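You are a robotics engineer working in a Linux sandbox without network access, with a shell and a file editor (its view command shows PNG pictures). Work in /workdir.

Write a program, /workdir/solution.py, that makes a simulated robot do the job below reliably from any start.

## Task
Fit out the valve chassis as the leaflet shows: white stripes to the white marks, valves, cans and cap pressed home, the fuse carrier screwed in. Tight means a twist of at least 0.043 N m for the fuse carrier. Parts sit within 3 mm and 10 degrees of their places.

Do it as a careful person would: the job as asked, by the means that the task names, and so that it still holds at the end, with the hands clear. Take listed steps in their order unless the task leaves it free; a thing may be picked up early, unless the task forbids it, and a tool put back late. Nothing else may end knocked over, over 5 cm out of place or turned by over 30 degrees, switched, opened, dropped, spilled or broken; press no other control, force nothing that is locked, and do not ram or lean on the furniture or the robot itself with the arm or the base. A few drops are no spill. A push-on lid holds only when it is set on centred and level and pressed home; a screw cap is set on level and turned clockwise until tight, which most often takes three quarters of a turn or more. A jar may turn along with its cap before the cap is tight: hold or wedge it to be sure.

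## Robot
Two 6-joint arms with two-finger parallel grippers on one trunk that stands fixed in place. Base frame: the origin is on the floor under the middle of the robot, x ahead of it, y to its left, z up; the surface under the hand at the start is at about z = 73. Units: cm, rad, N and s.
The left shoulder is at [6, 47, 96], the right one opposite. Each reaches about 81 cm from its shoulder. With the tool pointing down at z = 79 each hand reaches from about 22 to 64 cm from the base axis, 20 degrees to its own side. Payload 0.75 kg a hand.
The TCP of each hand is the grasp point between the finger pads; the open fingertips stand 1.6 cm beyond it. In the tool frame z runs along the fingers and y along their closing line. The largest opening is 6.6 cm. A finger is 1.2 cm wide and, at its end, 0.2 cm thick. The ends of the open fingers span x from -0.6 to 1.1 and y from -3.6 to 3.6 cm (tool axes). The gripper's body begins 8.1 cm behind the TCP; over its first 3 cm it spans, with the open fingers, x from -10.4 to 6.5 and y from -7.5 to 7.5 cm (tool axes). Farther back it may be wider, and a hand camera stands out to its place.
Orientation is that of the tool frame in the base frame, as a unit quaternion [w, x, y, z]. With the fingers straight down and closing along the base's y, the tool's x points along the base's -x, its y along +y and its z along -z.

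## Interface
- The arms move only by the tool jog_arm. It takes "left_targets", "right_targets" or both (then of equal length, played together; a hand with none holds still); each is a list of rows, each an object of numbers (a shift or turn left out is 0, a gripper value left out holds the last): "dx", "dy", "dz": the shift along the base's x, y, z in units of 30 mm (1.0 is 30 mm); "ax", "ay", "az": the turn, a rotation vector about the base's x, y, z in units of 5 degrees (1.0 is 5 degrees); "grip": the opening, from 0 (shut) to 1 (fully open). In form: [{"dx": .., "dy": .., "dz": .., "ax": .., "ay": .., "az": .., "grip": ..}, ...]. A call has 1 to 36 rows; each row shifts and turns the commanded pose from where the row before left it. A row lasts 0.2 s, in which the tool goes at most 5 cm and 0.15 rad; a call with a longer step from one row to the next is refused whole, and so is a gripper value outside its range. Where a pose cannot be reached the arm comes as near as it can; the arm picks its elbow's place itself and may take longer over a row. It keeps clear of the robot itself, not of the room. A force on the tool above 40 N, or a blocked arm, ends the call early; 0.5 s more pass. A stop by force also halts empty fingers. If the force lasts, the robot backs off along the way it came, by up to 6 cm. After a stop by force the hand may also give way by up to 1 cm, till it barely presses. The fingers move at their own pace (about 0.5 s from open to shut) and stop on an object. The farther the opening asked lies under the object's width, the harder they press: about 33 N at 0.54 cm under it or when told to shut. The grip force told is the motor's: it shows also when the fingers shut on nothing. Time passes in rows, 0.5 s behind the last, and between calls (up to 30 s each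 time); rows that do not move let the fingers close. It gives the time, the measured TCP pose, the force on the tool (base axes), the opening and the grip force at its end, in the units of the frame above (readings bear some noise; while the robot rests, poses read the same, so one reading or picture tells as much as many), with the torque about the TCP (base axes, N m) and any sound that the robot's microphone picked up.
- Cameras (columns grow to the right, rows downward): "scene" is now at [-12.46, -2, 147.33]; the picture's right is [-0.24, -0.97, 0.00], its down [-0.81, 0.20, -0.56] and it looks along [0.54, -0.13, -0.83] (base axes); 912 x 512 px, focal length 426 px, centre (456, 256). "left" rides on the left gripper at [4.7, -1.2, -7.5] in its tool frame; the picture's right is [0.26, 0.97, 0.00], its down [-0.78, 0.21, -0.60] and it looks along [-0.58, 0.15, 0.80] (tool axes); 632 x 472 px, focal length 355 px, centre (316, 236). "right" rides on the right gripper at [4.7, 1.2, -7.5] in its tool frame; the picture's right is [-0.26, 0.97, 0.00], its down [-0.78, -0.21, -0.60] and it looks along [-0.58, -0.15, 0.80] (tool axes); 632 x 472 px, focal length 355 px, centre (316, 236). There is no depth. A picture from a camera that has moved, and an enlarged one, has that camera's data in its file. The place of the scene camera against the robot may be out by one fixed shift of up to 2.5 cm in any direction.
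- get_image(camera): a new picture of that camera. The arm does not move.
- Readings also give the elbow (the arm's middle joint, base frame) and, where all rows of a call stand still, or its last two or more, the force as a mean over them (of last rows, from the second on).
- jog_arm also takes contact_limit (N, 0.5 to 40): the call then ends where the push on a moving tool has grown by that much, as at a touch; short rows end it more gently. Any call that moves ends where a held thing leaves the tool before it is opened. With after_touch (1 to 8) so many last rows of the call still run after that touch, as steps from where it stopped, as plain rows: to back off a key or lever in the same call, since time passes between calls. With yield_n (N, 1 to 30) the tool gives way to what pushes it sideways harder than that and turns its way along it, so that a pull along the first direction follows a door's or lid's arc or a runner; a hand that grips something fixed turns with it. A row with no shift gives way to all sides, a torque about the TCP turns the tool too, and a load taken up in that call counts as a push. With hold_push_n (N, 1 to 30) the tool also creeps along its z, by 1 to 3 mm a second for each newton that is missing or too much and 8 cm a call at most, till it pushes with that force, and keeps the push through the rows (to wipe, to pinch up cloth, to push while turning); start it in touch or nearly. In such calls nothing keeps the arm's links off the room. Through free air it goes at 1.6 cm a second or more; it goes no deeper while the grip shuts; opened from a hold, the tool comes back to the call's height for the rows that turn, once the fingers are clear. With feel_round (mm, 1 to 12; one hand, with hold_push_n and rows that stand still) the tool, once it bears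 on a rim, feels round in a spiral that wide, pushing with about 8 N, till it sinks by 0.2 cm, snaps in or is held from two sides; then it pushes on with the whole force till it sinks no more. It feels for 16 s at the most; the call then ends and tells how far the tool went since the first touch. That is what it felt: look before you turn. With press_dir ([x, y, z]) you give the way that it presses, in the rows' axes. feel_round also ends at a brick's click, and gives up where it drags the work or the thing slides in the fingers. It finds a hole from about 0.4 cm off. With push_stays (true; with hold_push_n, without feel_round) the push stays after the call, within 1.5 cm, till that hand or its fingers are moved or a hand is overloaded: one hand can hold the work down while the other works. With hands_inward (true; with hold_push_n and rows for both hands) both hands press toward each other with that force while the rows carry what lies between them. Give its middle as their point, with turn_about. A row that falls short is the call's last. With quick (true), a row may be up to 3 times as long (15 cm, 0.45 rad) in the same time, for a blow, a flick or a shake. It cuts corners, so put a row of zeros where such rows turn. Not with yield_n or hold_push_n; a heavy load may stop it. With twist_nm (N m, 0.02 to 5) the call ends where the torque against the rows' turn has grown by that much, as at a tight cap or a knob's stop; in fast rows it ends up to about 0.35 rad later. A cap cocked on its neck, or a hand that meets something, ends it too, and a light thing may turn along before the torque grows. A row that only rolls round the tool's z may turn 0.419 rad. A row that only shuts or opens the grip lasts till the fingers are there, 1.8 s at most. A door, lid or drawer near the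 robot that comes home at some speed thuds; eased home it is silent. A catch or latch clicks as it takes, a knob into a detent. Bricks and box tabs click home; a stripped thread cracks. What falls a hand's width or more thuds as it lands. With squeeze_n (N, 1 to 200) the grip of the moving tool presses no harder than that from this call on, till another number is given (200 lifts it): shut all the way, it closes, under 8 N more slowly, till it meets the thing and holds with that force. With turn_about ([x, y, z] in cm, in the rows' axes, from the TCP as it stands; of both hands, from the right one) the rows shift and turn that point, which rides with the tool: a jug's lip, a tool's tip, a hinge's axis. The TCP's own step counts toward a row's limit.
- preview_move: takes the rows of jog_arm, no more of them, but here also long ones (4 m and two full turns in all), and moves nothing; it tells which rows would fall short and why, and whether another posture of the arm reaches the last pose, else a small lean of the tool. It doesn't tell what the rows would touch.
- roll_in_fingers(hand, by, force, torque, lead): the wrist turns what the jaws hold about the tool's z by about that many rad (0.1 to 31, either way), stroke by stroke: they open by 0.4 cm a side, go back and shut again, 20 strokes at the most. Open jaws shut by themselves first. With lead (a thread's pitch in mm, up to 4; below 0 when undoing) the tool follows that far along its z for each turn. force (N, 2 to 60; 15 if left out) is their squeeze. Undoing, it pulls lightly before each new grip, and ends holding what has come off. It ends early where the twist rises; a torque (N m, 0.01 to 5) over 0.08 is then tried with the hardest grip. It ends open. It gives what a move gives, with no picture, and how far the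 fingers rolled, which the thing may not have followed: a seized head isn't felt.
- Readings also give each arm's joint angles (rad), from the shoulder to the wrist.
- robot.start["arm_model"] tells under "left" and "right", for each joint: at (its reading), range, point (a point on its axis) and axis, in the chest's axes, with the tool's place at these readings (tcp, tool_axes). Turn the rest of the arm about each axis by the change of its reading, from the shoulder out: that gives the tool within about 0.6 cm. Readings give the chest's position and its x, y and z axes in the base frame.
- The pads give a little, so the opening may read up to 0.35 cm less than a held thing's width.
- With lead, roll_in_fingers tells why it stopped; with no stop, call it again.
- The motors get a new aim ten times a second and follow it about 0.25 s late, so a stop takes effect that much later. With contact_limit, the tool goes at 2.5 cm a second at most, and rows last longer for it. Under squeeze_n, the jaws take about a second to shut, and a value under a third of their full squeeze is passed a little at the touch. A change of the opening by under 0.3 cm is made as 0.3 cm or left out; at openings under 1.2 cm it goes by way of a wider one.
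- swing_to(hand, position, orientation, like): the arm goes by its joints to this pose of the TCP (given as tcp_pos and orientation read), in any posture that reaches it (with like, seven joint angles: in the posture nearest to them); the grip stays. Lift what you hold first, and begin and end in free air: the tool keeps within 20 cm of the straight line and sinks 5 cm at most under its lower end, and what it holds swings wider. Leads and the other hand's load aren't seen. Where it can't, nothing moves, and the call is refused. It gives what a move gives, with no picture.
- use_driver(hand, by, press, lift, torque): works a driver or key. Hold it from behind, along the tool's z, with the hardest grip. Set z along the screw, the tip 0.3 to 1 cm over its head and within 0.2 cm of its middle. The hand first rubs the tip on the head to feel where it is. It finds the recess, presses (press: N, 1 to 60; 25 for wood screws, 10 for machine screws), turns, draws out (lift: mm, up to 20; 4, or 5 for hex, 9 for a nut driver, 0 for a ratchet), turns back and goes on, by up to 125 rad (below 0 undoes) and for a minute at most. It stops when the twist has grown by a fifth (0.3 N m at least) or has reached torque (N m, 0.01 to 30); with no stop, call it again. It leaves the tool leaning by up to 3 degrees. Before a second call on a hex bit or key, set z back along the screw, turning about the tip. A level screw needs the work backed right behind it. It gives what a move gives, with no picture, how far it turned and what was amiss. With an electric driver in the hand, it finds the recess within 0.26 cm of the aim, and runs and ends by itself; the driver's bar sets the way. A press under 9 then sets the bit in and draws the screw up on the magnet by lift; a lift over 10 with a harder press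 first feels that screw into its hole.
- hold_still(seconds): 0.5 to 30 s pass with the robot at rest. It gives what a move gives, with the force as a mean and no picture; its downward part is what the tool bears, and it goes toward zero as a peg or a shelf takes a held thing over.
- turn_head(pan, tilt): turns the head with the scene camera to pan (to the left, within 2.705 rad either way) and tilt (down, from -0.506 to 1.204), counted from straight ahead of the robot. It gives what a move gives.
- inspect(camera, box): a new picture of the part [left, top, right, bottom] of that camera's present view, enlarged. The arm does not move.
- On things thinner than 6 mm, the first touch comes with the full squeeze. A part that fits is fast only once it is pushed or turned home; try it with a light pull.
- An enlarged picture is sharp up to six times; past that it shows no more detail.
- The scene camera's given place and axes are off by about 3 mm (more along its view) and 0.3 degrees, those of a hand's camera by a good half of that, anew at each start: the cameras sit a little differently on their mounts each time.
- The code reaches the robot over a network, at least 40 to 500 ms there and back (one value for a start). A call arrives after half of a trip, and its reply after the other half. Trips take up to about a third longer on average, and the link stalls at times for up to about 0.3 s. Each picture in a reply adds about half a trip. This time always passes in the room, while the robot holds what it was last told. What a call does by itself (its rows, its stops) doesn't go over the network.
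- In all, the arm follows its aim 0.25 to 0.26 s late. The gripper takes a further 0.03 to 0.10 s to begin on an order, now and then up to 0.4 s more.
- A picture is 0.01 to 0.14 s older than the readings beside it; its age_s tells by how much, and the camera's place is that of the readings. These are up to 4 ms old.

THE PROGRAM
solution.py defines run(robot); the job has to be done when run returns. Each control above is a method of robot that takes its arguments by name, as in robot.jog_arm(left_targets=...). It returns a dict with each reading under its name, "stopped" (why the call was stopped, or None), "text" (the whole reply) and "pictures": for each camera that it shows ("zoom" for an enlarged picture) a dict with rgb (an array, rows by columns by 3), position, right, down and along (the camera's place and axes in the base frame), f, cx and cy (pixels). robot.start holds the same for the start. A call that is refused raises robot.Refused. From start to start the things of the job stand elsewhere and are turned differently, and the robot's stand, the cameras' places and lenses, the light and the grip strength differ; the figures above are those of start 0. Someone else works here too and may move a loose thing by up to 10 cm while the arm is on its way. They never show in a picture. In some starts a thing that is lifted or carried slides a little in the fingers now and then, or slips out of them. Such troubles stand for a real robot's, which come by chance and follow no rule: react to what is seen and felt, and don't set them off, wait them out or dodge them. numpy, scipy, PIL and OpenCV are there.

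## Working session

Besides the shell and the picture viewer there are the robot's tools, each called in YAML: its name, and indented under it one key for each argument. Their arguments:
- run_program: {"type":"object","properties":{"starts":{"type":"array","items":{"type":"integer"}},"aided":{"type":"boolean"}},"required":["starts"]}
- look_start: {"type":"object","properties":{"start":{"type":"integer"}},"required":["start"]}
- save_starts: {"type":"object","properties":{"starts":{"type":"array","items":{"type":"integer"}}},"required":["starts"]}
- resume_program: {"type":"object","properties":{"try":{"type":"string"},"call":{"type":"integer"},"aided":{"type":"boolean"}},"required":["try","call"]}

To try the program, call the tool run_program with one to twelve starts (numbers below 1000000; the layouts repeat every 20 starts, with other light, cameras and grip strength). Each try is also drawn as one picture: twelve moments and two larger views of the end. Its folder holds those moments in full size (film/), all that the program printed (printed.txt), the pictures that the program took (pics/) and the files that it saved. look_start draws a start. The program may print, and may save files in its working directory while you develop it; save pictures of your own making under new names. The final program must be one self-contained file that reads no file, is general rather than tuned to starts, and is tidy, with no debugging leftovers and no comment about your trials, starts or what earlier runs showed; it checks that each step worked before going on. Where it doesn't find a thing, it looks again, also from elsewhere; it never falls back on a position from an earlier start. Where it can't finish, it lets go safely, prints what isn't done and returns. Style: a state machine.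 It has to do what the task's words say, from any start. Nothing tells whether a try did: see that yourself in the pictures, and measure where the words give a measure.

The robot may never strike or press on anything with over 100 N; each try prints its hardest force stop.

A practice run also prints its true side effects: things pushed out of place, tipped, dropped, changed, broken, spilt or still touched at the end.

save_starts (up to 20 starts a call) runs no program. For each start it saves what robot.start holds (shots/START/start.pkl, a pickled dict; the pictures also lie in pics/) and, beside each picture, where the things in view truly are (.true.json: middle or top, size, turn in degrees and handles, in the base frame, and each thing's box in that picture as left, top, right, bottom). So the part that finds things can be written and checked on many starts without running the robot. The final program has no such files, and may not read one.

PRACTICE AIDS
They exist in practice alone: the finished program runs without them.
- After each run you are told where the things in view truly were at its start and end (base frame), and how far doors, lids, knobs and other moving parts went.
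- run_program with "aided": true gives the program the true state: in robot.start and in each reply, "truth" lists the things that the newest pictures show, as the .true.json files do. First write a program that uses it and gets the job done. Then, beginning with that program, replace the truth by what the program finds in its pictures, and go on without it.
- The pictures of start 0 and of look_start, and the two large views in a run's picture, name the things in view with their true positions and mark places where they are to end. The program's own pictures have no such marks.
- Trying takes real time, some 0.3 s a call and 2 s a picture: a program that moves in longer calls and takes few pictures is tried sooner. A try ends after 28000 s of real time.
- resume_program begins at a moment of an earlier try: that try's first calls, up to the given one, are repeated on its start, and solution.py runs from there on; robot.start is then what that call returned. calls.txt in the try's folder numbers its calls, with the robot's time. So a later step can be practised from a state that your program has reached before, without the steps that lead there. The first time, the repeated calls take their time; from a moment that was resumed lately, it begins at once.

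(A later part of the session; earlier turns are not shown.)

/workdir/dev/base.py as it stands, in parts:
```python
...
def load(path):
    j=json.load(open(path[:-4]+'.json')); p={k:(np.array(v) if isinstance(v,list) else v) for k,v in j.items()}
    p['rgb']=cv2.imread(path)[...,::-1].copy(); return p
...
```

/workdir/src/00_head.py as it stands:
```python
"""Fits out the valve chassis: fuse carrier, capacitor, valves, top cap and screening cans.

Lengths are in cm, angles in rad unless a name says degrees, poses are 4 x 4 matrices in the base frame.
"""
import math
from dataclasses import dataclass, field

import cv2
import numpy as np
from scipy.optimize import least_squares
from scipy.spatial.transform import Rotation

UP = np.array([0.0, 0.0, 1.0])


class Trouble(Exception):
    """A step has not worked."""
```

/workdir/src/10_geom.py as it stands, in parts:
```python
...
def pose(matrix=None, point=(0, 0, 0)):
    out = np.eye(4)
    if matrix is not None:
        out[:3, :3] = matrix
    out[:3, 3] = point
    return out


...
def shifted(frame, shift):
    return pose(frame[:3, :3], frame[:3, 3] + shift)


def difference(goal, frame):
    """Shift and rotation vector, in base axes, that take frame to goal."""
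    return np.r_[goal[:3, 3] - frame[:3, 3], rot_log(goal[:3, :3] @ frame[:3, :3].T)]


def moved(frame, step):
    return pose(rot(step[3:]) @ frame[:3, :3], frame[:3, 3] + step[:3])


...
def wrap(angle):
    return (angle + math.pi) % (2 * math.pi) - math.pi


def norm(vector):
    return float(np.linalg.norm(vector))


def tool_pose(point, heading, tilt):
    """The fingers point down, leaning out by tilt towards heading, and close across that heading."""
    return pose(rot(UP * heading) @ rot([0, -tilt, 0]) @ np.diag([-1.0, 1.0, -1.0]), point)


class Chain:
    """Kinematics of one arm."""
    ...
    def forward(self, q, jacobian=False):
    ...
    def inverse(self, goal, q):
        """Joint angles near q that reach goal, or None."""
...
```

```bash
cd /workdir; python3 - <<'E'
import pickle, numpy as np
f=lambda x,k='%5.0f':' '.join(k%v for v in x)
for run,sides,n in (('010_start0',['right'],44),('010_start3',['left'],44)):
  L=pickle.load(open(f'runs/{run}/log.pkl','rb'))
  for s in sides:
    for e in L[s][22:22+n]:
        print('%-5s'%e['tag'],f((e['q']-e['q0'])*1e3),'|',f((e['cmd']-e['q'])*1e3,'%4.0f'),'|',f(e['err'][:3]*10,'%5.1f'),f(np.degrees(e['err'][3:]),'%5.1f'),'|',f(e['r'][s+'_mean force'],'%4.1f'))
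E
```

```text
far     590    11    -0 -1199    59  2410 |    1   -6  -15   -1    4   -4 |  -2.5   0.5  -3.7   0.1   0.6   0.2 | -2.1 -2.0 -0.1
down     -1    39    32   -37   -59    57 |    0   -6   -0  -10   -2    3 |  -0.4   0.8  -0.1   0.2   0.3   0.1 |  0.2  0.1  0.8
wait      0     1     0    -1     1     1 |    0   -7   -0   -8   -3    2 |  -0.5   0.6  -0.6   0.0   0.3   0.0 | -0.2 -0.0  0.8
wait      0     1     0    -2     1     1 |   -0   -9   -0   -6   -4    1 |  -0.5   0.4  -1.3  -0.1   0.3  -0.0 |  0.0  0.0  1.0
down      0    16    13   -28   -20    31 |   -1  -12    2   -1   -6   -2 |   0.6  -0.7  -1.5  -0.4  -0.1  -0.1 | -0.1 -0.3  1.1
side     -2     0     0    12    -3    -9 |   -3  -38   -9   -1   -8   -3 |  -2.0   0.5  -2.6  -0.2   0.3  -0.0 |  0.3  0.3 -1.7
side      4    -4    -0    -2     6     7 |    3  -35   -9   -3    1   -2 |  -0.1  -1.8  -0.6  -0.1   0.2  -0.3 |  1.0  1.2 -1.6
up       -1   -15    -7    12    15   -25 |   -1  -36  -11   -1    0   -3 |  -1.3  -0.3  -1.9  -0.2   0.2   0.1 |  0.5  0.5 -1.5
up       -0   -40   -46    38    65   -61 |   -1  -35  -12   -2    1   -3 |  -0.7   0.2  -0.2   0.0   0.1   0.0 |  0.4  0.0 -1.8
wait     -0    -1    -1    -0    -1    -0 |   -1  -33  -12   -1    2   -3 |  -0.4   0.4   0.8   0.1  -0.1   0.1 |  0.2  0.4 -1.3
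wait     -1    -1    -2     2     0    -2 |   -0  -33  -10   -4    1   -1 |  -0.1   0.6   1.7   0.2  -0.1   0.1 |  0.4  0.6 -1.4
far     -17    66  -140   625  -167 -1288 |   -2   -9  -13    1    1    3 |  -0.6   0.7   1.4  -0.1  -0.4   0.5 | -2.1 -2.0 -0.3
down     -6    32    54    14   -85    -8 |    2   -6   -4  -10   -2   12 |   0.2  -1.2   0.2   0.2   0.0   0.3 |  0.3  0.1  1.4
wait     -0     0     0     0    -1    -0 |    2   -6   -4  -10   -1   12 |   0.2  -1.2  -0.1   0.2   0.0   0.3 |  0.1  0.1  1.2
wait      1     0     2    -5    -1     6 |    1   -6   -6   -5   -0    5 |   0.0  -1.5  -0.8   0.1   0.0   0.1 | -0.1  0.1  0.8
down      3    19     4    -8   -21    19 |    3  -10   -1    2   -2   -0 |   0.6   0.0  -1.5   0.1   0.2  -0.5 | -0.3  0.2  0.9
side     -0    -0    -5   -11     5    -7 |   -2  -37   -9    8   -2   -8 |   0.1   0.2  -0.1  -0.5  -0.3   0.0 | -0.1 -0.0 -1.7
side      5    -1     5    16    -5    -4 |    3  -35   -3    3   -2    6 |  -0.8   0.3  -0.8   0.0   0.1   0.2 |  2.5  2.5 -0.9
up       -1   -13    -7     0    20     6 |   -2  -37  -14   -1    3   -1 |  -2.0   1.7  -2.3   0.2   0.2  -0.1 |  0.5  0.6 -1.9
up       -1   -38   -48    -3    83   -12 |   -1  -34  -19    1    8   -1 |  -1.7   0.9  -0.1  -0.1  -0.2   0.5 |  0.4  0.3 -1.6
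wait      0    -1    -1    -1     1     1 |   -2  -33  -18    2    8   -2 |  -1.6   1.1   1.0  -0.0  -0.3   0.5 |  0.8  0.6 -1.6
wait      0    -1    -1    -1     0     1 |   -2  -32  -17    3    7   -2 |  -1.3   1.2   1.9   0.0  -0.4   0.5 |  0.7  0.6 -1.2
far     136   261  -399   -38   -25    74 |   -0   -9  -12   -2   -6    2 |  -2.4   1.0   2.3  -0.2   0.3   0.2 | -2.7 -3.2 -0.6
down      0    27    58    -4   -84     2 |   -1   -9    2   -5  -12    7 |  -2.2   1.1   0.4  -0.3   0.2   0.3 |  0.3  0.5  1.3
wait     -0    -0     3     0    -2    -1 |   -1   -9   -0   -6  -10    8 |  -2.1   0.8  -0.3  -0.3   0.2   0.3 |  0.1  0.2  1.0
wait     -1     1     2     0    -2     0 |   -0  -10   -2   -6   -8    8 |  -1.8   0.4  -1.3  -0.3   0.2   0.3 | -0.0 -0.3  0.9
down     -0     8    23   -14   -40    12 |    0   -8   -5    3   -4   -3 |  -0.4  -0.1  -1.3  -0.1  -0.3   0.0 |  0.6  0.6  0.9
side     -0     1    -1     5    -5    -4 |   -4   -6  -22   11    9   -8 |  -2.2   1.8  -1.3   0.2  -0.3   0.1 | -2.6 -3.4 -0.2
side      0     2    -3    13    11    -4 |    2   -6  -23   -2   15    6 |  -1.1  -1.0  -2.6   0.1   0.4   0.1 | -2.0 -2.3 -0.2
up       -1    -6   -25    -4    38     7 |    1  -40  -16   -1    5    1 |  -1.0   0.3  -2.6  -0.2   0.7  -0.3 |  1.0  1.2 -1.3
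up       -0   -31   -50     4    76   -24 |    1  -41  -15   -6   -1    6 |  -1.1   0.0  -0.6  -0.4  -0.0   0.6 |  0.5  0.9 -1.5
wait      0    -0    -4    -1     2     1 |    1  -41  -11   -4   -3    5 |  -0.9   0.3   0.9  -0.4  -0.1   0.6 |  0.8  1.0 -1.7
wait     -1    -3     0     5     1    -6 |    2  -38  -11   -9   -4   12 |  -0.9   0.1   2.4  -0.3  -0.1   0.8 |  0.4  0.6 -1.4
far    -191   -77   133   -78   -25   131 |    5  -41   -2   -3    3   -0 |   2.4  -0.8   1.7   0.2  -0.4  -0.1 |  3.5  3.3 -0.4
down      1    27    59   -14   -80    13 |    2   -7   -7    2    2   -0 |   0.9  -1.4  -0.7  -0.2  -0.3   0.0 |  0.1 -0.0  1.4
wait      0     2    -1     2     0    -3 |    2   -9   -6    0    2    3 |   0.7  -1.2  -1.9  -0.2  -0.2   0.1 | -1.4 -0.9  0.4
wait     -0     2    -2     2     3    -1 |    2  -11   -4   -1   -1    4 |   0.7  -1.2  -2.4  -0.3  -0.0   0.1 | -1.1 -0.9  0.5
down      0     9     8     0   -18     1 |    1   -8   -3    0   -3    7 |   0.7  -0.5   0.8  -0.2  -0.0   0.2 |  0.4  0.3  1.2
side      1     6    -9    -6     0     9 |    2  -11   -8    6   -6   -9 |   0.2   1.5   0.7  -0.0  -0.2  -0.1 | -2.2 -2.0  0.3
side      1    -0    -1     6     1    -7 |    4  -45    7   -4   -7    4 |   2.3  -0.5   0.9  -0.0  -0.1   0.2 |  3.0  2.4 -1.1
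up       -0   -13    -0     8    23     1 |   -0  -45   -3   -1   -1    4 |  -1.2   0.1  -3.2  -0.0   0.6  -0.1 |  1.4  1.2 -1.4
up       -1   -36   -49     6    76   -13 |    1  -42  -10   -4   -2    6 |  -0.4  -0.4   1.2   0.1   0.1  -0.1 |  0.4  0.5 -1.6
wait     -1    -1    -4     3     2    -3 |    1  -40   -6   -7   -4    9 |   0.1  -0.2   3.5   0.3   0.0  -0.0 |  0.3  0.5 -1.6
wait      1    -1    -2    -2     1     4 |    1  -40   -4   -4   -5    5 |   0.3   0.0   4.7   0.4  -0.1  -0.2 |  0.4  0.3 -1.5
far     589     9     1 -1196    49  2402 |    1   -5  -22   -6   10    2 |  -1.0  -0.3  -1.7  -0.4   0.3  -0.4 | -2.2  2.4 -0.6
down      1    44    33   -39   -49    62 |    2   -7    3  -13   -4    8 |  -0.5   0.7  -1.4   0.1   0.4   0.2 |  0.1  0.2  0.9
wait     -0    -1     4    -1    -3     0 |    3   -6   -1  -12   -1    7 |  -0.8   1.1  -2.1   0.2   0.4   0.1 |  0.1  0.3  0.8
wait      1     3    -3     1     4     1 |    2   -9    2  -13   -5    7 |  -0.9   0.9  -2.7   0.2   0.6   0.2 | -0.6  0.8  0.6
down      0    10    16   -34   -25    35 |    2   -7    0   -1   -6   -1 |   1.0   1.8   0.4   0.3  -0.4   0.2 |  0.4 -0.4  0.9
side     -1     5   -11    26    11   -18 |   -1   -5  -15   -9    1    3 |  -2.4   1.6  -1.0   0.1   0.7   0.4 | -1.9  2.2  0.1
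side     -0   -12    17    -5   -16     3 |   -0  -33    3  -12   -6    7 |  -0.6  -1.0   0.7  -0.3   0.3  -0.1 |  3.0 -2.7 -0.7
up        3    -7   -22    -3    25    -6 |    0  -33  -14   -1    0   -7 |   0.8  -0.2   1.2  -0.1  -0.4   0.2 |  1.1 -0.6 -1.5
up        0   -39   -37    43    62   -73 |   -2  -31  -20    3    4   -6 |  -0.8   0.1  -1.0   0.2  -0.0  -0.3 |  0.3  0.1 -1.6
wait     -1    -1    -2     2     1    -1 |   -1  -30  -18    1    3   -5 |  -0.6   0.0   0.1   0.1  -0.0  -0.2 |  0.2 -0.1 -1.7
wait      1     0    -3    -1     3     2 |   -2  -30  -15    2    1   -7 |  -0.3  -0.3   1.2   0.0  -0.2  -0.1 |  0.3 -0.1 -1.5
far     -17    68  -145   636  -161 -1287 |   -3   -5  -18   -1   -1   -1 |  -1.8  -1.3   0.4   0.1   0.2  -0.3 | -2.7  2.7 -0.7
down     -3    33    58    -9   -85    -1 |   -3   -5   -3   -6   -9    2 |  -1.1   2.0  -2.5   0.6   0.1  -0.3 |  0.4 -0.7  0.9
wait     -0     1     2     1    -2    -1 |   -3   -6   -5   -8   -8    4 |  -1.3   2.3  -3.9   0.7   0.2  -0.3 |  0.2 -0.3  1.1
wait     -0    -0     2    -0    -1     1 |   -3   -6   -7   -8   -7    3 |  -1.4   2.6  -4.4   0.7   0.2  -0.3 | -0.3  0.1  0.8
down      0    12     5     5   -33     4 |    1   -6   -4   -2   -3   -2 |   0.6  -0.5  -0.3  -0.2  -0.2   0.0 |  0.4 -0.3  0.7
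side     -1     4    -6     2     0    -7 |   -3   -4  -25   -3   10    3 |   0.1  -0.1  -0.5  -0.2  -0.3  -0.2 | -2.7  2.3  0.1
side     -2   -11    21    -1    -5    -4 |   -1  -33   -8   -6    4    6 |   0.9   1.0  -1.5   0.1  -0.2  -0.3 |  2.4 -2.5 -0.9
up        1    -7   -32    -5    37    11 |    4  -33  -22   -3    5    7 |   2.1   1.0   1.0   0.0  -0.2   0.1 |  0.1  0.1 -1.6
up        3   -30   -55    -4    92     9 |    1  -36  -13    4   -5   -1 |   0.9   0.2   0.6   0.2   0.1   0.3 | -0.1  0.2 -1.4
wait     -0    -1    -2     2    -0    -2 |    1  -35  -11    2   -5    1 |   1.2  -0.3   1.9   0.1   0.0   0.2 |  0.2 -0.1 -1.7
wait      0    -1    -2    -1     1     1 |    1  -34   -9    3   -6    1 |   1.5  -0.5   3.1   0.0  -0.1   0.2 |  0.1 -0.1 -1.5
far     136   255  -366   -35   -54    60 |    2   -3  -23   -6   -5    4 |  -1.3   1.4  -3.3   0.4   0.3  -0.2 | -2.9  3.6 -0.1
down     -1    26    44    -6   -74    13 |    3   -2   -6   -6   -9    0 |   0.3   1.0   0.3   0.1   0.3   0.3 |  0.8 -0.7  1.2
wait      1     0     3    -4    -1     4 |    2   -2   -9   -2   -8   -3 |   0.1   1.3  -0.8   0.2   0.2   0.3 |  0.6 -0.6  1.2
wait     -0     1     0     3     1    -4 |    2   -3   -9   -5   -9    0 |  -0.1   1.4  -1.7   0.3   0.3   0.2 |  0.3 -0.4  1.1
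down      0    13    11    -6   -37     2 |    2   -6   -3   -0   -3   -1 |   1.8  -0.3  -0.4  -0.1  -0.3   0.2 |  0.5 -0.3  0.7
side     -3     7   -21    18    14   -14 |   -2   -7  -16   -6   -5    9 |   1.0  -1.1   1.8  -0.4   0.1  -0.0 | -3.3  4.0  0.0
side     -0   -19    47    -4   -25     5 |    5  -37   -9   -8    6    3 |   0.9   0.7  -1.8  -0.3   0.2   0.1 |  3.8 -4.7 -0.4
up        2    -0   -36    -9    40     7 |    3  -38  -18   -5   -2   -2 |   1.1   1.0  -1.6  -0.0   0.1   0.3 | -0.1  0.1 -1.5
up       -0   -27   -47     3    74    -2 |    3  -36  -28   -2    7    2 |   1.0   1.5  -2.8  -0.0   0.1   0.4 |  0.3 -0.4 -2.1
wait     -0    -0    -4     2     1    -1 |    4  -36  -24   -4    6    3 |   1.3   1.1  -1.2  -0.2   0.0   0.4 |  0.2 -0.3 -1.4
wait      1    -2    -0    -2    -0     3 |    3  -34  -24   -1    6    0 |   1.3   0.9   0.3  -0.3  -0.1   0.4 |  0.5 -0.4 -1.5
far    -188   -80   125   -67     3   100 |   -2  -33   -9   -1    1   -1 |   0.4   1.9   1.2   0.3  -0.0   0.0 |  4.0 -3.3 -0.4
down      2    27    48   -13   -75    18 |    1   -3   -6    6   -5   -5 |   0.0   1.2   2.8   0.3  -0.0   0.1 |  0.8 -0.3  1.2
wait      1     2    -1    -2     3     2 |    1   -5   -5    8   -8   -7 |  -0.2   1.3   1.9   0.5   0.1   0.2 |  0.7 -0.3  1.0
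wait      0    -1     4    -1    -3     1 |    0   -4   -9    9   -4   -8 |  -0.6   1.4   1.1   0.5   0.1   0.2 |  0.3 -0.1  0.9
down     -0    21     2     0   -22     8 |   -3   -9    6   -0  -18   -2 |   0.7  -0.1  -0.6   0.2   0.3   0.5 |  0.1 -0.4  0.6
side     -1     1   -16     5   -16   -14 |   -2   -8  -15   -3   -8   -2 |   3.3  -3.3   7.1  -0.8  -1.1  -0.1 | -2.8  2.3  0.6
side     -2   -12    43     5   -15    -5 |   -1  -37   -7   -8    4    2 |   0.8  -1.2  -1.3  -0.3  -0.3  -0.3 |  3.6 -3.2 -1.0
up        2    -6   -27     3    51     9 |    2  -38  -18    2   -0   -3 |  -1.4   1.2  -2.5   0.1   0.7   0.4 |  0.1  0.1 -1.8
up        1   -32   -51     1    71   -19 |    1  -35  -20   -2    0   -2 |   0.1   0.5   1.0   0.2  -0.3  -0.1 |  0.1 -0.1 -2.0
wait      1    -1    -3    -2     2     1 |    0  -35  -17   -1   -2   -3 |   0.2   0.1   2.5   0.2  -0.4  -0.1 |  0.9 -0.7 -1.4
wait     -1    -1    -1     4     1    -4 |    1  -33  -15   -5   -3    1 |   0.4   0.1   3.6   0.1  -0.4  -0.2 |  1.6 -1.4 -1.2
```

```bash
cd /workdir; cat src/00_head.py src/10_geom.py > /tmp/g.py; python3 - <<'E'
import pickle, numpy as np,sys
sys.path.insert(0,'/tmp')
from g import *
f=lambda x,k='%5.0f':' '.join(k%v for v in x)
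for run in ('0','3'):
  st=pickle.load(open(f'shots/{run}/start.pkl','rb'))
  L=pickle.load(open(f'runs/010_start{run}/log.pkl','rb'))
  for s in L:
    c=Chain(st['arm_model'][s],pose(None,st['chest position']))
    D=np.array([difference(c.forward(e['q']),c.forward(e['qraw'])) for e in L[s]])
    print(run,s,f(D.mean(0)*[10,10,10,1e3,1e3,1e3],'%5.2f'),'|',f(D.std(0)*[10,10,10,1e3,1e3,1e3],'%5.2f'))
    for tags in (('down',),('up',),('side',),('far',)):
      for w in (0,1):
        out=[]
        for j in range(6):
            v=[(e['cmd']-e['qraw'])[j]*1e3 for e in L[s] if e['tag'] in tags and (e['q']-e['q0'])[j]*(2*w-1)>.006]
            out.append('%5.1f+-%3.1f'%(np.mean(v),np.std(v)) if len(v)>1 else ' '*10)
        print('  %-5s'%tags[0],w,*out)
for e in L[s][22:44]: print('%-5s'%e['tag'],f(e['qraw']*1e3),f((e['cmd']-e['qraw'])*1e3))
E
```

```text
0 left  0.08  0.05  0.10 -0.11  0.07  0.15 |  0.26  0.32  0.45  1.13  1.07  1.09
  down  0                                   -1.3+-6.7  -6.5+-5.0   0.2+-3.8
  down  1             -6.2+-2.5  -1.5+-2.4   4.0+-5.7             -2.5+-6.9
  up    0            -33.5+-4.1 -14.5+-3.9   2.4+-2.5              1.4+-5.4
  up    1                                   -3.8+-2.5   0.6+-4.0   3.3+-1.9
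  side  0            -36.0+-5.7 -14.8+-5.6             -5.7+-4.0   3.9+-9.0
  side  1             -7.1+-3.1  -0.4+-4.7  -1.2+-4.5  -1.9+-2.0   4.9+-2.7
  far   0  -1.5+-1.2 -24.3+-16.7 -17.7+-4.2  -3.0+-4.2  -2.0+-3.5  -3.1+-1.6
  far   1   1.2+-2.2  -4.3+-1.6  -1.8+-1.1   6.0+-2.3   6.2+-4.1   2.4+-1.5
0 right  0.06  0.08  0.14  0.09 -0.40  0.10 |  0.27  0.34  0.38  1.08  1.16  1.12
  down  0                                   -4.1+-6.1  -4.2+-3.7   5.1+-8.2
  down  1             -7.8+-1.3  -1.6+-3.3  -4.4+-7.4              1.8+-4.3
  up    0            -35.2+-6.5 -13.5+-4.0  -4.9+-11.4              2.2+-3.5
  up    1                                   -2.2+-1.8   2.7+-4.8   1.2+-5.6
  side  0                       -13.3+-3.1  -5.1+-12.4  -0.5+-0.3   3.1+-9.6
  side  1   4.8+-2.1             -2.7+-0.9  -3.4+-7.6   5.6+-4.9   6.1+-11.8
  far   0   0.5+-2.6 -25.6+-15.2 -16.0+-3.1  -1.9+-1.0  -1.9+-3.3   1.1+-2.7
  far   1   1.1+-0.6  -6.0+-1.7  -0.9+-2.2   0.6+-1.8   5.4+-2.2  -1.5+-1.8
3 left  0.04 -0.31  0.08 -0.23 -0.01 -0.46 |  0.29  0.32  0.37  1.12  1.14  1.19
  down  0                                   -4.5+-6.1  -4.2+-3.9  -3.2+-10.4
  down  1   3.8+-1.8  -4.2+-2.1  -4.0+-4.9   7.3+-5.5              0.6+-6.3
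  up    0            -31.3+-4.9 -20.6+-4.7  -7.7+-12.3             -1.9+-5.0
  up    1                                   -0.7+-2.8   2.7+-4.0   0.1+-3.1
  side  0            -32.4+-3.9 -19.3+-4.5             -0.0+-3.9   0.9+-6.1
  side  1             -6.4+-1.6  -5.1+-4.8   0.6+-10.7  -0.7+-4.5  -7.9+-13.1
  far   0  -2.5+-1.9 -15.7+-15.6 -19.2+-5.9  -6.4+-4.9  -3.0+-1.2   1.3+-10.1
  far   1   4.4+-2.1  -3.9+-2.8  -8.4+-4.4  -2.2+-6.7   2.2+-5.2   4.0+-4.9
3 right -0.01 -0.27  0.05 -0.16 -0.01 -0.24 |  0.29  0.32  0.38  1.00  1.19  1.17
  down  0                                   -7.2+-6.8  -5.6+-5.4   3.6+-6.9
  down  1             -5.0+-3.2  -1.9+-5.0   0.4+-6.2              5.4+-7.5
  up    0            -35.1+-6.4 -13.7+-3.3  -0.4+-7.3              2.2+-4.4
  up    1                                   -4.2+-2.1  -0.8+-3.2   1.2+-5.2
  side  0                       -12.1+-1.1  -5.5+-5.1  -2.9+-3.4           
  side  1   2.3+-1.1  -6.8+-2.9             -1.2+-6.6  -1.9+-1.1   5.1+-4.5
  far   0  -1.8+-2.0 -24.0+-12.2 -13.4+-7.4  -1.9+-1.6  -2.3+-5.3   0.4+-6.6
  far   1   0.9+-2.2  -5.0+-4.2  -5.1+-4.5   2.1+-7.0   1.0+-8.3   3.0+-3.5
far     794   438  1477  -613   937  1264    -1    -3   -20    -1     9    -1
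down    789   482  1518  -651   880  1318    -3    -3    -6    -9     1     6
wait    789   482  1518  -651   880  1318    -3    -3    -6    -9     1     6
wait    787   483  1520  -651   880  1318    -1    -4    -8    -9     1     6
down    787   496  1524  -663   864  1335     1    -2    -1   -18    -3    19
side    785   504  1525  -677   864  1351    -2    -9     1    -9   -10     5
side    791   501  1529  -672   859  1347     2   -34    -4     2     0    -0
up      791   480  1513  -651   887  1325     1   -33   -15    -2     2    -2
up      791   443  1475  -616   946  1260     1   -32   -19    -5     3    -0
wait    791   442  1473  -616   948  1260     1   -31   -17    -5     1    -0
wait    791   442  1471  -616   948  1258     1   -31   -15    -5     1     2
far     771   503  1333     0   775   -14    -3    -4   -18     6     5    -6
down    770   538  1388    10   695   -19    -2    -1   -10     7     1    -9
wait    770   539  1389    10   693   -19    -2    -2   -11     7     3    -9
wait    770   541  1389    10   693   -19    -2    -4   -11     7     3    -9
down    770   560  1389    23   682   -31     4    -8    -3    -2   -10     3
side    766   560  1389    12   667   -28    -2   -36    -8    -5    -6     5
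side    777   559  1389     3   670   -10     1   -36    -7     2     4    -3
up      771   543  1384     5   693    -9    -2   -34   -20     3     3    -8
up      770   517  1326     3   784   -10    -3   -42   -12     4    -1    -5
wait    770   515  1325     3   785   -10    -3   -40   -11     4    -2    -5
wait    770   513  1323     3   785   -10    -3   -38    -9     4    -2    -5
```

```bash
cd /workdir/src
cat > 20_arm.py <<'E'
# ---------------------------------------------------------------- one arm

OPENING = 6.6
JOINTS = np.arange(6)
STIFFNESS = np.array([100.0, 330.0, 220.0, 12.0, 140.0, 12.0])  # N m per rad


class Arm:
    """Moves the true tool pose, allowing for the joints' reading errors, sag and friction."""

    def __init__(self, robot, side):
        start = robot.start
        self.robot, self.side = robot, side
        self.sign = 1 if side == "left" else -1
        self.chain = Chain(start["arm_model"][side], pose(np.array(start["chest axes"]).T, start["chest position"]))
        self.offset = np.zeros(6)  # true minus read joint angles
        # Command minus angle at which each joint starts to move backward (first row) or forward.
        self.lag = np.array([[-2.0, -34.0, -15.0, -3.0, -4.0, -2.0], [2.0, -6.0, -2.0, 3.0, 3.0, 2.0]]) / 1000
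        self.way = np.zeros(6, int)
        self.take(start)
        self.command = self.q.copy()

    def take(self, reply):
        """Stores the readings of a reply."""
        self.reply = reply
        w, x, y, z = reply[self.side + "_orientation"]
        read = pose(Rotation.from_quat([x, y, z, w]).as_matrix(), reply[self.side + "_tcp_pos"])
        q = np.array(reply[self.side + "_joint angles"])[self.chain.used]
        frame, jacobian = self.chain.forward(q, True)
        weight = 1 / np.array([0.015, 0.015, 0.015, 0.001, 0.001, 0.001])
        system = np.vstack([jacobian * weight[:, None], np.eye(6) / 0.0004])
        self.q = q + np.linalg.lstsq(system, np.r_[difference(read, frame) * weight, np.zeros(6)], rcond=None)[0]
        force = reply.get(self.side + "_mean force", reply[self.side + "_force"])
        self.torques = jacobian.T @ np.r_[np.array(force) / 100, reply[self.side + "_torque"]]
        self.force = np.array(force, float)
        self.opening = reply[self.side + "_opening"]

    @property
    def tool(self):
        return self.chain.forward(self.q + self.offset)

    def solve(self, goal, q=None):
        """Joint readings at which the tool is truly at goal, or None."""
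        q = self.chain.inverse(goal, (self.q if q is None else q) + self.offset)
        if q is None:
            return None
        q = q - self.offset
        return q if np.all(q > self.chain.range[:, 0] + 0.05) and np.all(q < self.chain.range[:, 1] - 0.05) else None

    def send(self, commands, opening=None, **options):
        """Plays joint commands as rows. False if the call was stopped."""
        rows, last = [], self.chain.forward(self.command)
        for command in commands:
            frame = self.chain.forward(command)
            step = difference(frame, last)
            pieces = max(1, math.ceil(norm(step[:3]) / 4.5), math.ceil(norm(step[3:]) / 0.14))
            values = np.r_[step[:3] / 3, np.degrees(step[3:]) / 5] / pieces
            rows += [dict(zip(("dx", "dy", "dz", "ax", "ay", "az"), values.tolist())) for _ in range(pieces)]
            last = frame
        if opening is not None:
            rows[0]["grip"] = float(np.clip(opening / OPENING, 0, 1))
        for first in range(0, len(rows), 36):
            self.take(self.robot.jog_arm(**{self.side + "_targets": rows[first:first + 36]}, **options))
            if self.reply["stopped"]:
                self.command = self.q.copy()
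                return False
        self.command = np.array(commands[-1])
        return True

    def move(self, *goals, pace=2.5, opening=None, rest=True):
        """Straight lines through the goals. With rest, the joints end where they do not creep."""
        q, frame, commands = self.q, self.tool, []
        for goal in goals:
            step = difference(goal, frame)
            count = max(1, math.ceil(norm(step[:3]) / pace), math.ceil(norm(step[3:]) / 0.11))
            for k in range(1, count + 1):
                ahead = self.solve(moved(frame, step * k / count), q)
                if ahead is None or np.abs(ahead - q).max() > 0.7:
                    raise Trouble("a pose is out of the %s arm's reach" % self.side)
                self.way = np.where(np.abs(ahead - q) > 0.0007, ahead > q, self.way).astype(int)
                if not commands:
                    commands.append(q + self.lag[self.way, JOINTS])
                run = ahead - q
                q = ahead
                commands.append(q + self.lag[self.way, JOINTS])
            frame = goal
        before, edge = self.q, commands[-1]
        commands += [edge, edge]
        if rest:
            commands.append(q + self.lag.mean(axis=0))
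        if not self.send(commands, opening):
            raise Trouble("the %s arm met something" % self.side)
        if abs(self.force[2]) < 4:
            slid = (np.abs(self.q - before) > 0.003) & (np.abs(run) > 0.001)
            self.lag[self.way, JOINTS] += 0.7 * slid * np.clip(edge - self.q - self.lag[self.way, JOINTS], -0.012, 0.012)

    def swing(self, goal):
        """A quick move through free air, which also makes the commanded pose known again."""
        q = self.solve(goal, self.posture(goal))
        if q is None:
            raise Trouble("a pose is out of the %s arm's reach" % self.side)
        frame = self.chain.forward(q)
        x, y, z, w = Rotation.from_matrix(frame[:3, :3]).as_quat().tolist()
        like = np.zeros(7)
        like[self.chain.used] = q
        self.take(self.robot.swing_to(hand=self.side, position=frame[:3, 3].tolist(), orientation=[w, x, y, z],
                                      like=like.tolist()))
        self.command = self.q.copy() if self.reply["stopped"] else q

    def posture(self, goal):
        """A guess of the joint angles at goal, with the elbow up and the wrist bent down."""
        out = goal[:3, 3] - 20 * goal[:3, 2] - self.chain.shoulder
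        bearing = math.atan2(out[1], out[0])
        heading = math.atan2(-goal[0, 1], goal[1, 1])
        turn = self.chain.axes[0, 2]
        return np.array([turn * bearing, 0.3, 1.4, 0.0, 1.0, turn * wrap(bearing - heading)])

    def grip(self, opening):
        self.send([self.command], opening)

    def push(self, newtons):
        """Bears straight down on what the tool touches, without side load."""
        _, jacobian = self.chain.forward(self.q + self.offset, True)
        wanted = jacobian.T @ np.r_[UP * newtons / 100, np.zeros(3)]
        command = self.command - (wanted - self.torques) / STIFFNESS
        return self.send([(self.command + command) / 2] + [command] * 3)


E
cat > 30_plan.py <<'E'
# ---------------------------------------------------------------- room for the gripper

def gripper_points(opening):
    """Points on the outside of the fingers, the body and the cameras, in the tool frame."""
    points = []
    for z in np.linspace(1.6, -7.4, 13):
        left, right = np.interp(-z, [-1.6, 4.6, 7.4], [-0.4, -3.1, -2.3]), np.interp(-z, [-1.6, 4.0, 7.4], [1.0, 2.9, 2.0])
        thick = np.interp(-z, [-1.6, 3.0, 5.0], [0.25, 2.4, 2.7])
        for x in np.linspace(left, right, 5):
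            points += [(x, side * (opening / 2 + y), z) for side in (-1, 1) for y in (0, thick / 2, thick)]
    points += [(x, y, -7.5) for x in (-3.2, 0, 2.2) for y in np.linspace(-7.5, 7.5, 13)]
    points += [(x, y, z) for x, z in ((3.0, -7.6), (4.0, -7.6), (5.5, -6.9), (6.5, -8.1)) for y in np.linspace(-2.4, 2.4, 5)]
    points += [(x, y, -8.8) for x in (-10.4, -8, -6) for y in (-2.5, 0, 2.5)]
    return np.array(points)


def clearance(points, posts):
    """Least distance of points from upright cylinders given as rows of x, y, radius, top."""
    posts = np.asarray(posts, float).reshape(-1, 4)
    side = np.linalg.norm(points[:, None, :2] - posts[:, :2], axis=2) - posts[:, 2]
    above = points[:, None, 2] - posts[:, 3]
    outside = np.hypot(np.maximum(side, 0), np.maximum(above, 0))
    return float(np.min(outside + np.minimum(np.maximum(side, above), 0), initial=99.0))


def spare_reach(arm, tool):
    """By how much the wrist stays inside the arm's stretched length."""
    return 60.6 - norm(tool[:3, 3] - 20 * tool[:3, 2] - arm.chain.shoulder)


E
cat > /workdir/dev/x.py <<'E'
# dev helpers
import pickle, os
LOG=open('log.txt','a')
def say(*a): print(*a,file=LOG,flush=True)
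def F(x,k='%.2f'): return '['+' '.join(k%v for v in np.ravel(x))+']'
D=math.radians
def extra(r): return [l for l in r['text'].split('\n') if l and not l.startswith(('left_','right_','chest','head','time_s','truth'))]
def find(r,name,near):
    c=[t for t in r['truth'] if name in t['name']] if isinstance(r.get('truth'),list) else [t for t in r['truth']['things'] if name in t['name']]
    return min(c,key=lambda t:norm(np.array(t['centre'][:2])-near[:2])) if c else None
E
cat > /workdir/dev/t2.py <<'E'
CH=np.array([52.3,-3,76.])
def run(robot):
    st,lx,rx,*_=pickle.load(open('/workdir/runs/006_start0/log.pkl','rb'))
    L=Arm(robot,'left'); R=Arm(robot,'right'); L.offset=lx[:6]; R.offset=rx[:6]
    for a in (R,L): a.swing(tool_pose([32,28*a.sign,100],0,0))
    def job(a,name,P,foot,height,gh,dia,tilt,hp,hq,Q,entry,fmax):
        P=np.array([*P,foot+gh]); Q=CH+Q+UP*gh; G=tool_pose(P,D(hp),D(tilt)); H=tool_pose(Q,D(hq),D(tilt)); pic=lambda: robot.get_image(camera=a.side)
        def rep(tag,goal):
            t=find(a.reply,name,a.tool[:3,3]); e=difference(a.tool,goal)
            say('%-6s'%tag,'err',F(e[:3]),F(np.degrees(e[3:]),'%.1f'),'F',F(a.force,'%.1f'),F(a.reply[a.side+'_torque']),'op',a.opening,t and (t['centre'],t['yaw'],t['tilt']),extra(a.reply) or '')
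        say('=====',name)
        a.move(shifted(G,UP*12),opening=dia+1.6); a.move(shifted(G,UP*6)); pic()
        for z in (3,1.2,0): a.move(shifted(G,UP*z),pace=1); rep('down',shifted(G,UP*z))
        pic(); a.grip(0); a.send([a.command]*2); rep('grip',G); pic()
        a.move(shifted(a.tool,UP*2.5),pace=.5); rep('lift',shifted(G,UP*2.5))
        zt=max(86+gh,Q[2]+entry+2); a.move(shifted(G,UP*(zt-P[2])),shifted(H,UP*(zt-Q[2]))); pic(); rep('carry',shifted(H,UP*(zt-Q[2])))
        a.move(shifted(H,UP*(entry+1.6))); r=pic(); t=find(r,name,Q); rep('hover',shifted(H,UP*(entry+1.6)))
        e=np.array(t['centre'])+UP*(gh-height/2)-a.tool[:3,3]; H=shifted(H,-e); say('in hand',F(e))
        for z in (.8,.25): a.move(shifted(H,UP*(entry+z)),pace=.5); rep('near',shifted(H,UP*(entry+z)))
        pic()
        for i in range(60):
            z=a.tool[2,3]-H[2,3]
            if a.force[2]<4: a.move(shifted(H,UP*(z-(.2 if z<2.5 or z>entry-1 else .6))),pace=.5,rest=False); rep('step',H)
            else:
                f=min(a.force[2]+4,fmax+1); a.push(f); rep('push',H)
                if a.force[2]>fmax-.5: break
        pic(); a.push(2); rep('ease',H)
        if name=='fuse':
            for k in range(3):
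                r=robot.roll_in_fingers(hand=a.side,by=6.0,force=12,torque=.055,lead=1.0); a.take(r); rep('roll',H); pic()
                if 'twist' in r['text']: break
            a.command=a.q+a.lag.mean(axis=0)
        else: a.grip(dia+1.0); rep('open',H)
        a.move(shifted(a.tool,UP*(min(height,5))),pace=1); pic(); rep('up',H); a.move(tool_pose([*Q[:2]-[2,0],95],D(hq),D(max(tilt,30))))
    def home(a): a.swing(tool_pose([36,28*a.sign,100],0,D(20)))
    job(L,'green',[61.2,24.1],74,8.7,5.6,3.0,38,-45+47,-45,[4.258,3.615,.04],1.4,32)
    job(L,'black',[64.6,18.2],74,10.5,5.6,3.2,32,-35-13,-35,[4.258,9.867,.04],1.4,32)
    job(L,'cap',[61.3,30.1],73,1.7,1.9,1.8,30,-17,-38,[4.258,9.867,9.4],1.2,15)
    job(L,'red',[51.6,17.7],74,7.1,5.3,2.9,30,-45+27,-45,[-4.007,3.615,.04],1.4,32); home(L)
    job(R,'can',[48.4,-27.1],73.8,7.75,6,3.4,32,25,48,[-4.007,3.615,0],7.1,25); home(R)
E
cat 00_head.py 10_geom.py 20_arm.py 30_plan.py ../dev/x.py ../dev/t2.py > ../solution.py
```

```text
(no output)
```

run_program:
  starts: [0]
  aided: true

```text
start 0: the program ran to its end; ended at 338 s after 235 calls; force stops 0; side effects: none; picture: runs/011_start0/film.png
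truly, at the start (base frame, cm): fuse carrier middle [57.3, -25.7, 75.3], turned 57.0 degrees; black valve middle [64.6, 18.2, 79.2], turned -103.0 degrees; green valve middle [61.2, 24.1, 78.4], turned -43.0 degrees; plug-in capacitor middle [62.7, -29.3, 78.3], turned -88.0 degrees; white top cap middle [61.3, 30.1, 73.8], turned 121.0 degrees; red valve middle [51.6, 17.7, 77.6], turned -63.0 degrees; red valve middle [54.6, 23.8, 77.6], turned -128.0 degrees; red valve middle [58.1, 18.0, 77.6], turned -78.0 degrees; screening can middle [48.4, -27.1, 77.7], turned 57.0 degrees; screening can middle [54.0, -30.8, 77.7], turned 57.0 degrees; screening can middle [59.6, -34.4, 77.7], turned 57.0 degrees; brown valve middle [51.8, -22.2, 78.1], turned -153.0 degrees; small valve stand middle [55.6, -28.2, 74.2], turned -123.0 degrees; valve chassis middle [52.3, -3.0, 76.7], turned -90.0 degrees; valve stand middle [58.0, 21.0, 74.2], turned -88.0 degrees
truly, at the end (base frame, cm): fuse carrier middle [57.3, -25.7, 75.3], turned 57.0 degrees; black valve middle [56.5, 6.8, 81.8], turned -87.0 degrees; green valve middle [56.5, 0.6, 80.9], turned -90.0 degrees; plug-in capacitor middle [62.7, -29.3, 78.3], turned -88.0 degrees; white top cap middle [56.5, 6.8, 87.1], turned 99.0 degrees; red valve middle [48.3, 0.6, 80.1], turned -91.0 degrees; red valve middle [54.6, 23.8, 77.6], turned -128.0 degrees; red valve middle [58.1, 18.0, 77.6], turned -78.0 degrees; screening can middle [48.3, 0.6, 80.3], turned 88.0 degrees; screening can middle [54.0, -30.8, 77.7], turned 57.0 degrees; screening can middle [59.6, -34.4, 77.7], turned 57.0 degrees; brown valve middle [51.8, -22.2, 78.1], turned -153.0 degrees; small valve stand middle [55.6, -28.2, 74.2], turned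 -123.0 degrees; valve stand middle [58.0, 21.0, 74.2], turned -88.0 degrees; scrap tray middle [51.8, 49.0, 74.2], turned -90.0 degrees; valve chassis middle [52.3, -3.0, 76.7], turned -90.0 degrees
```

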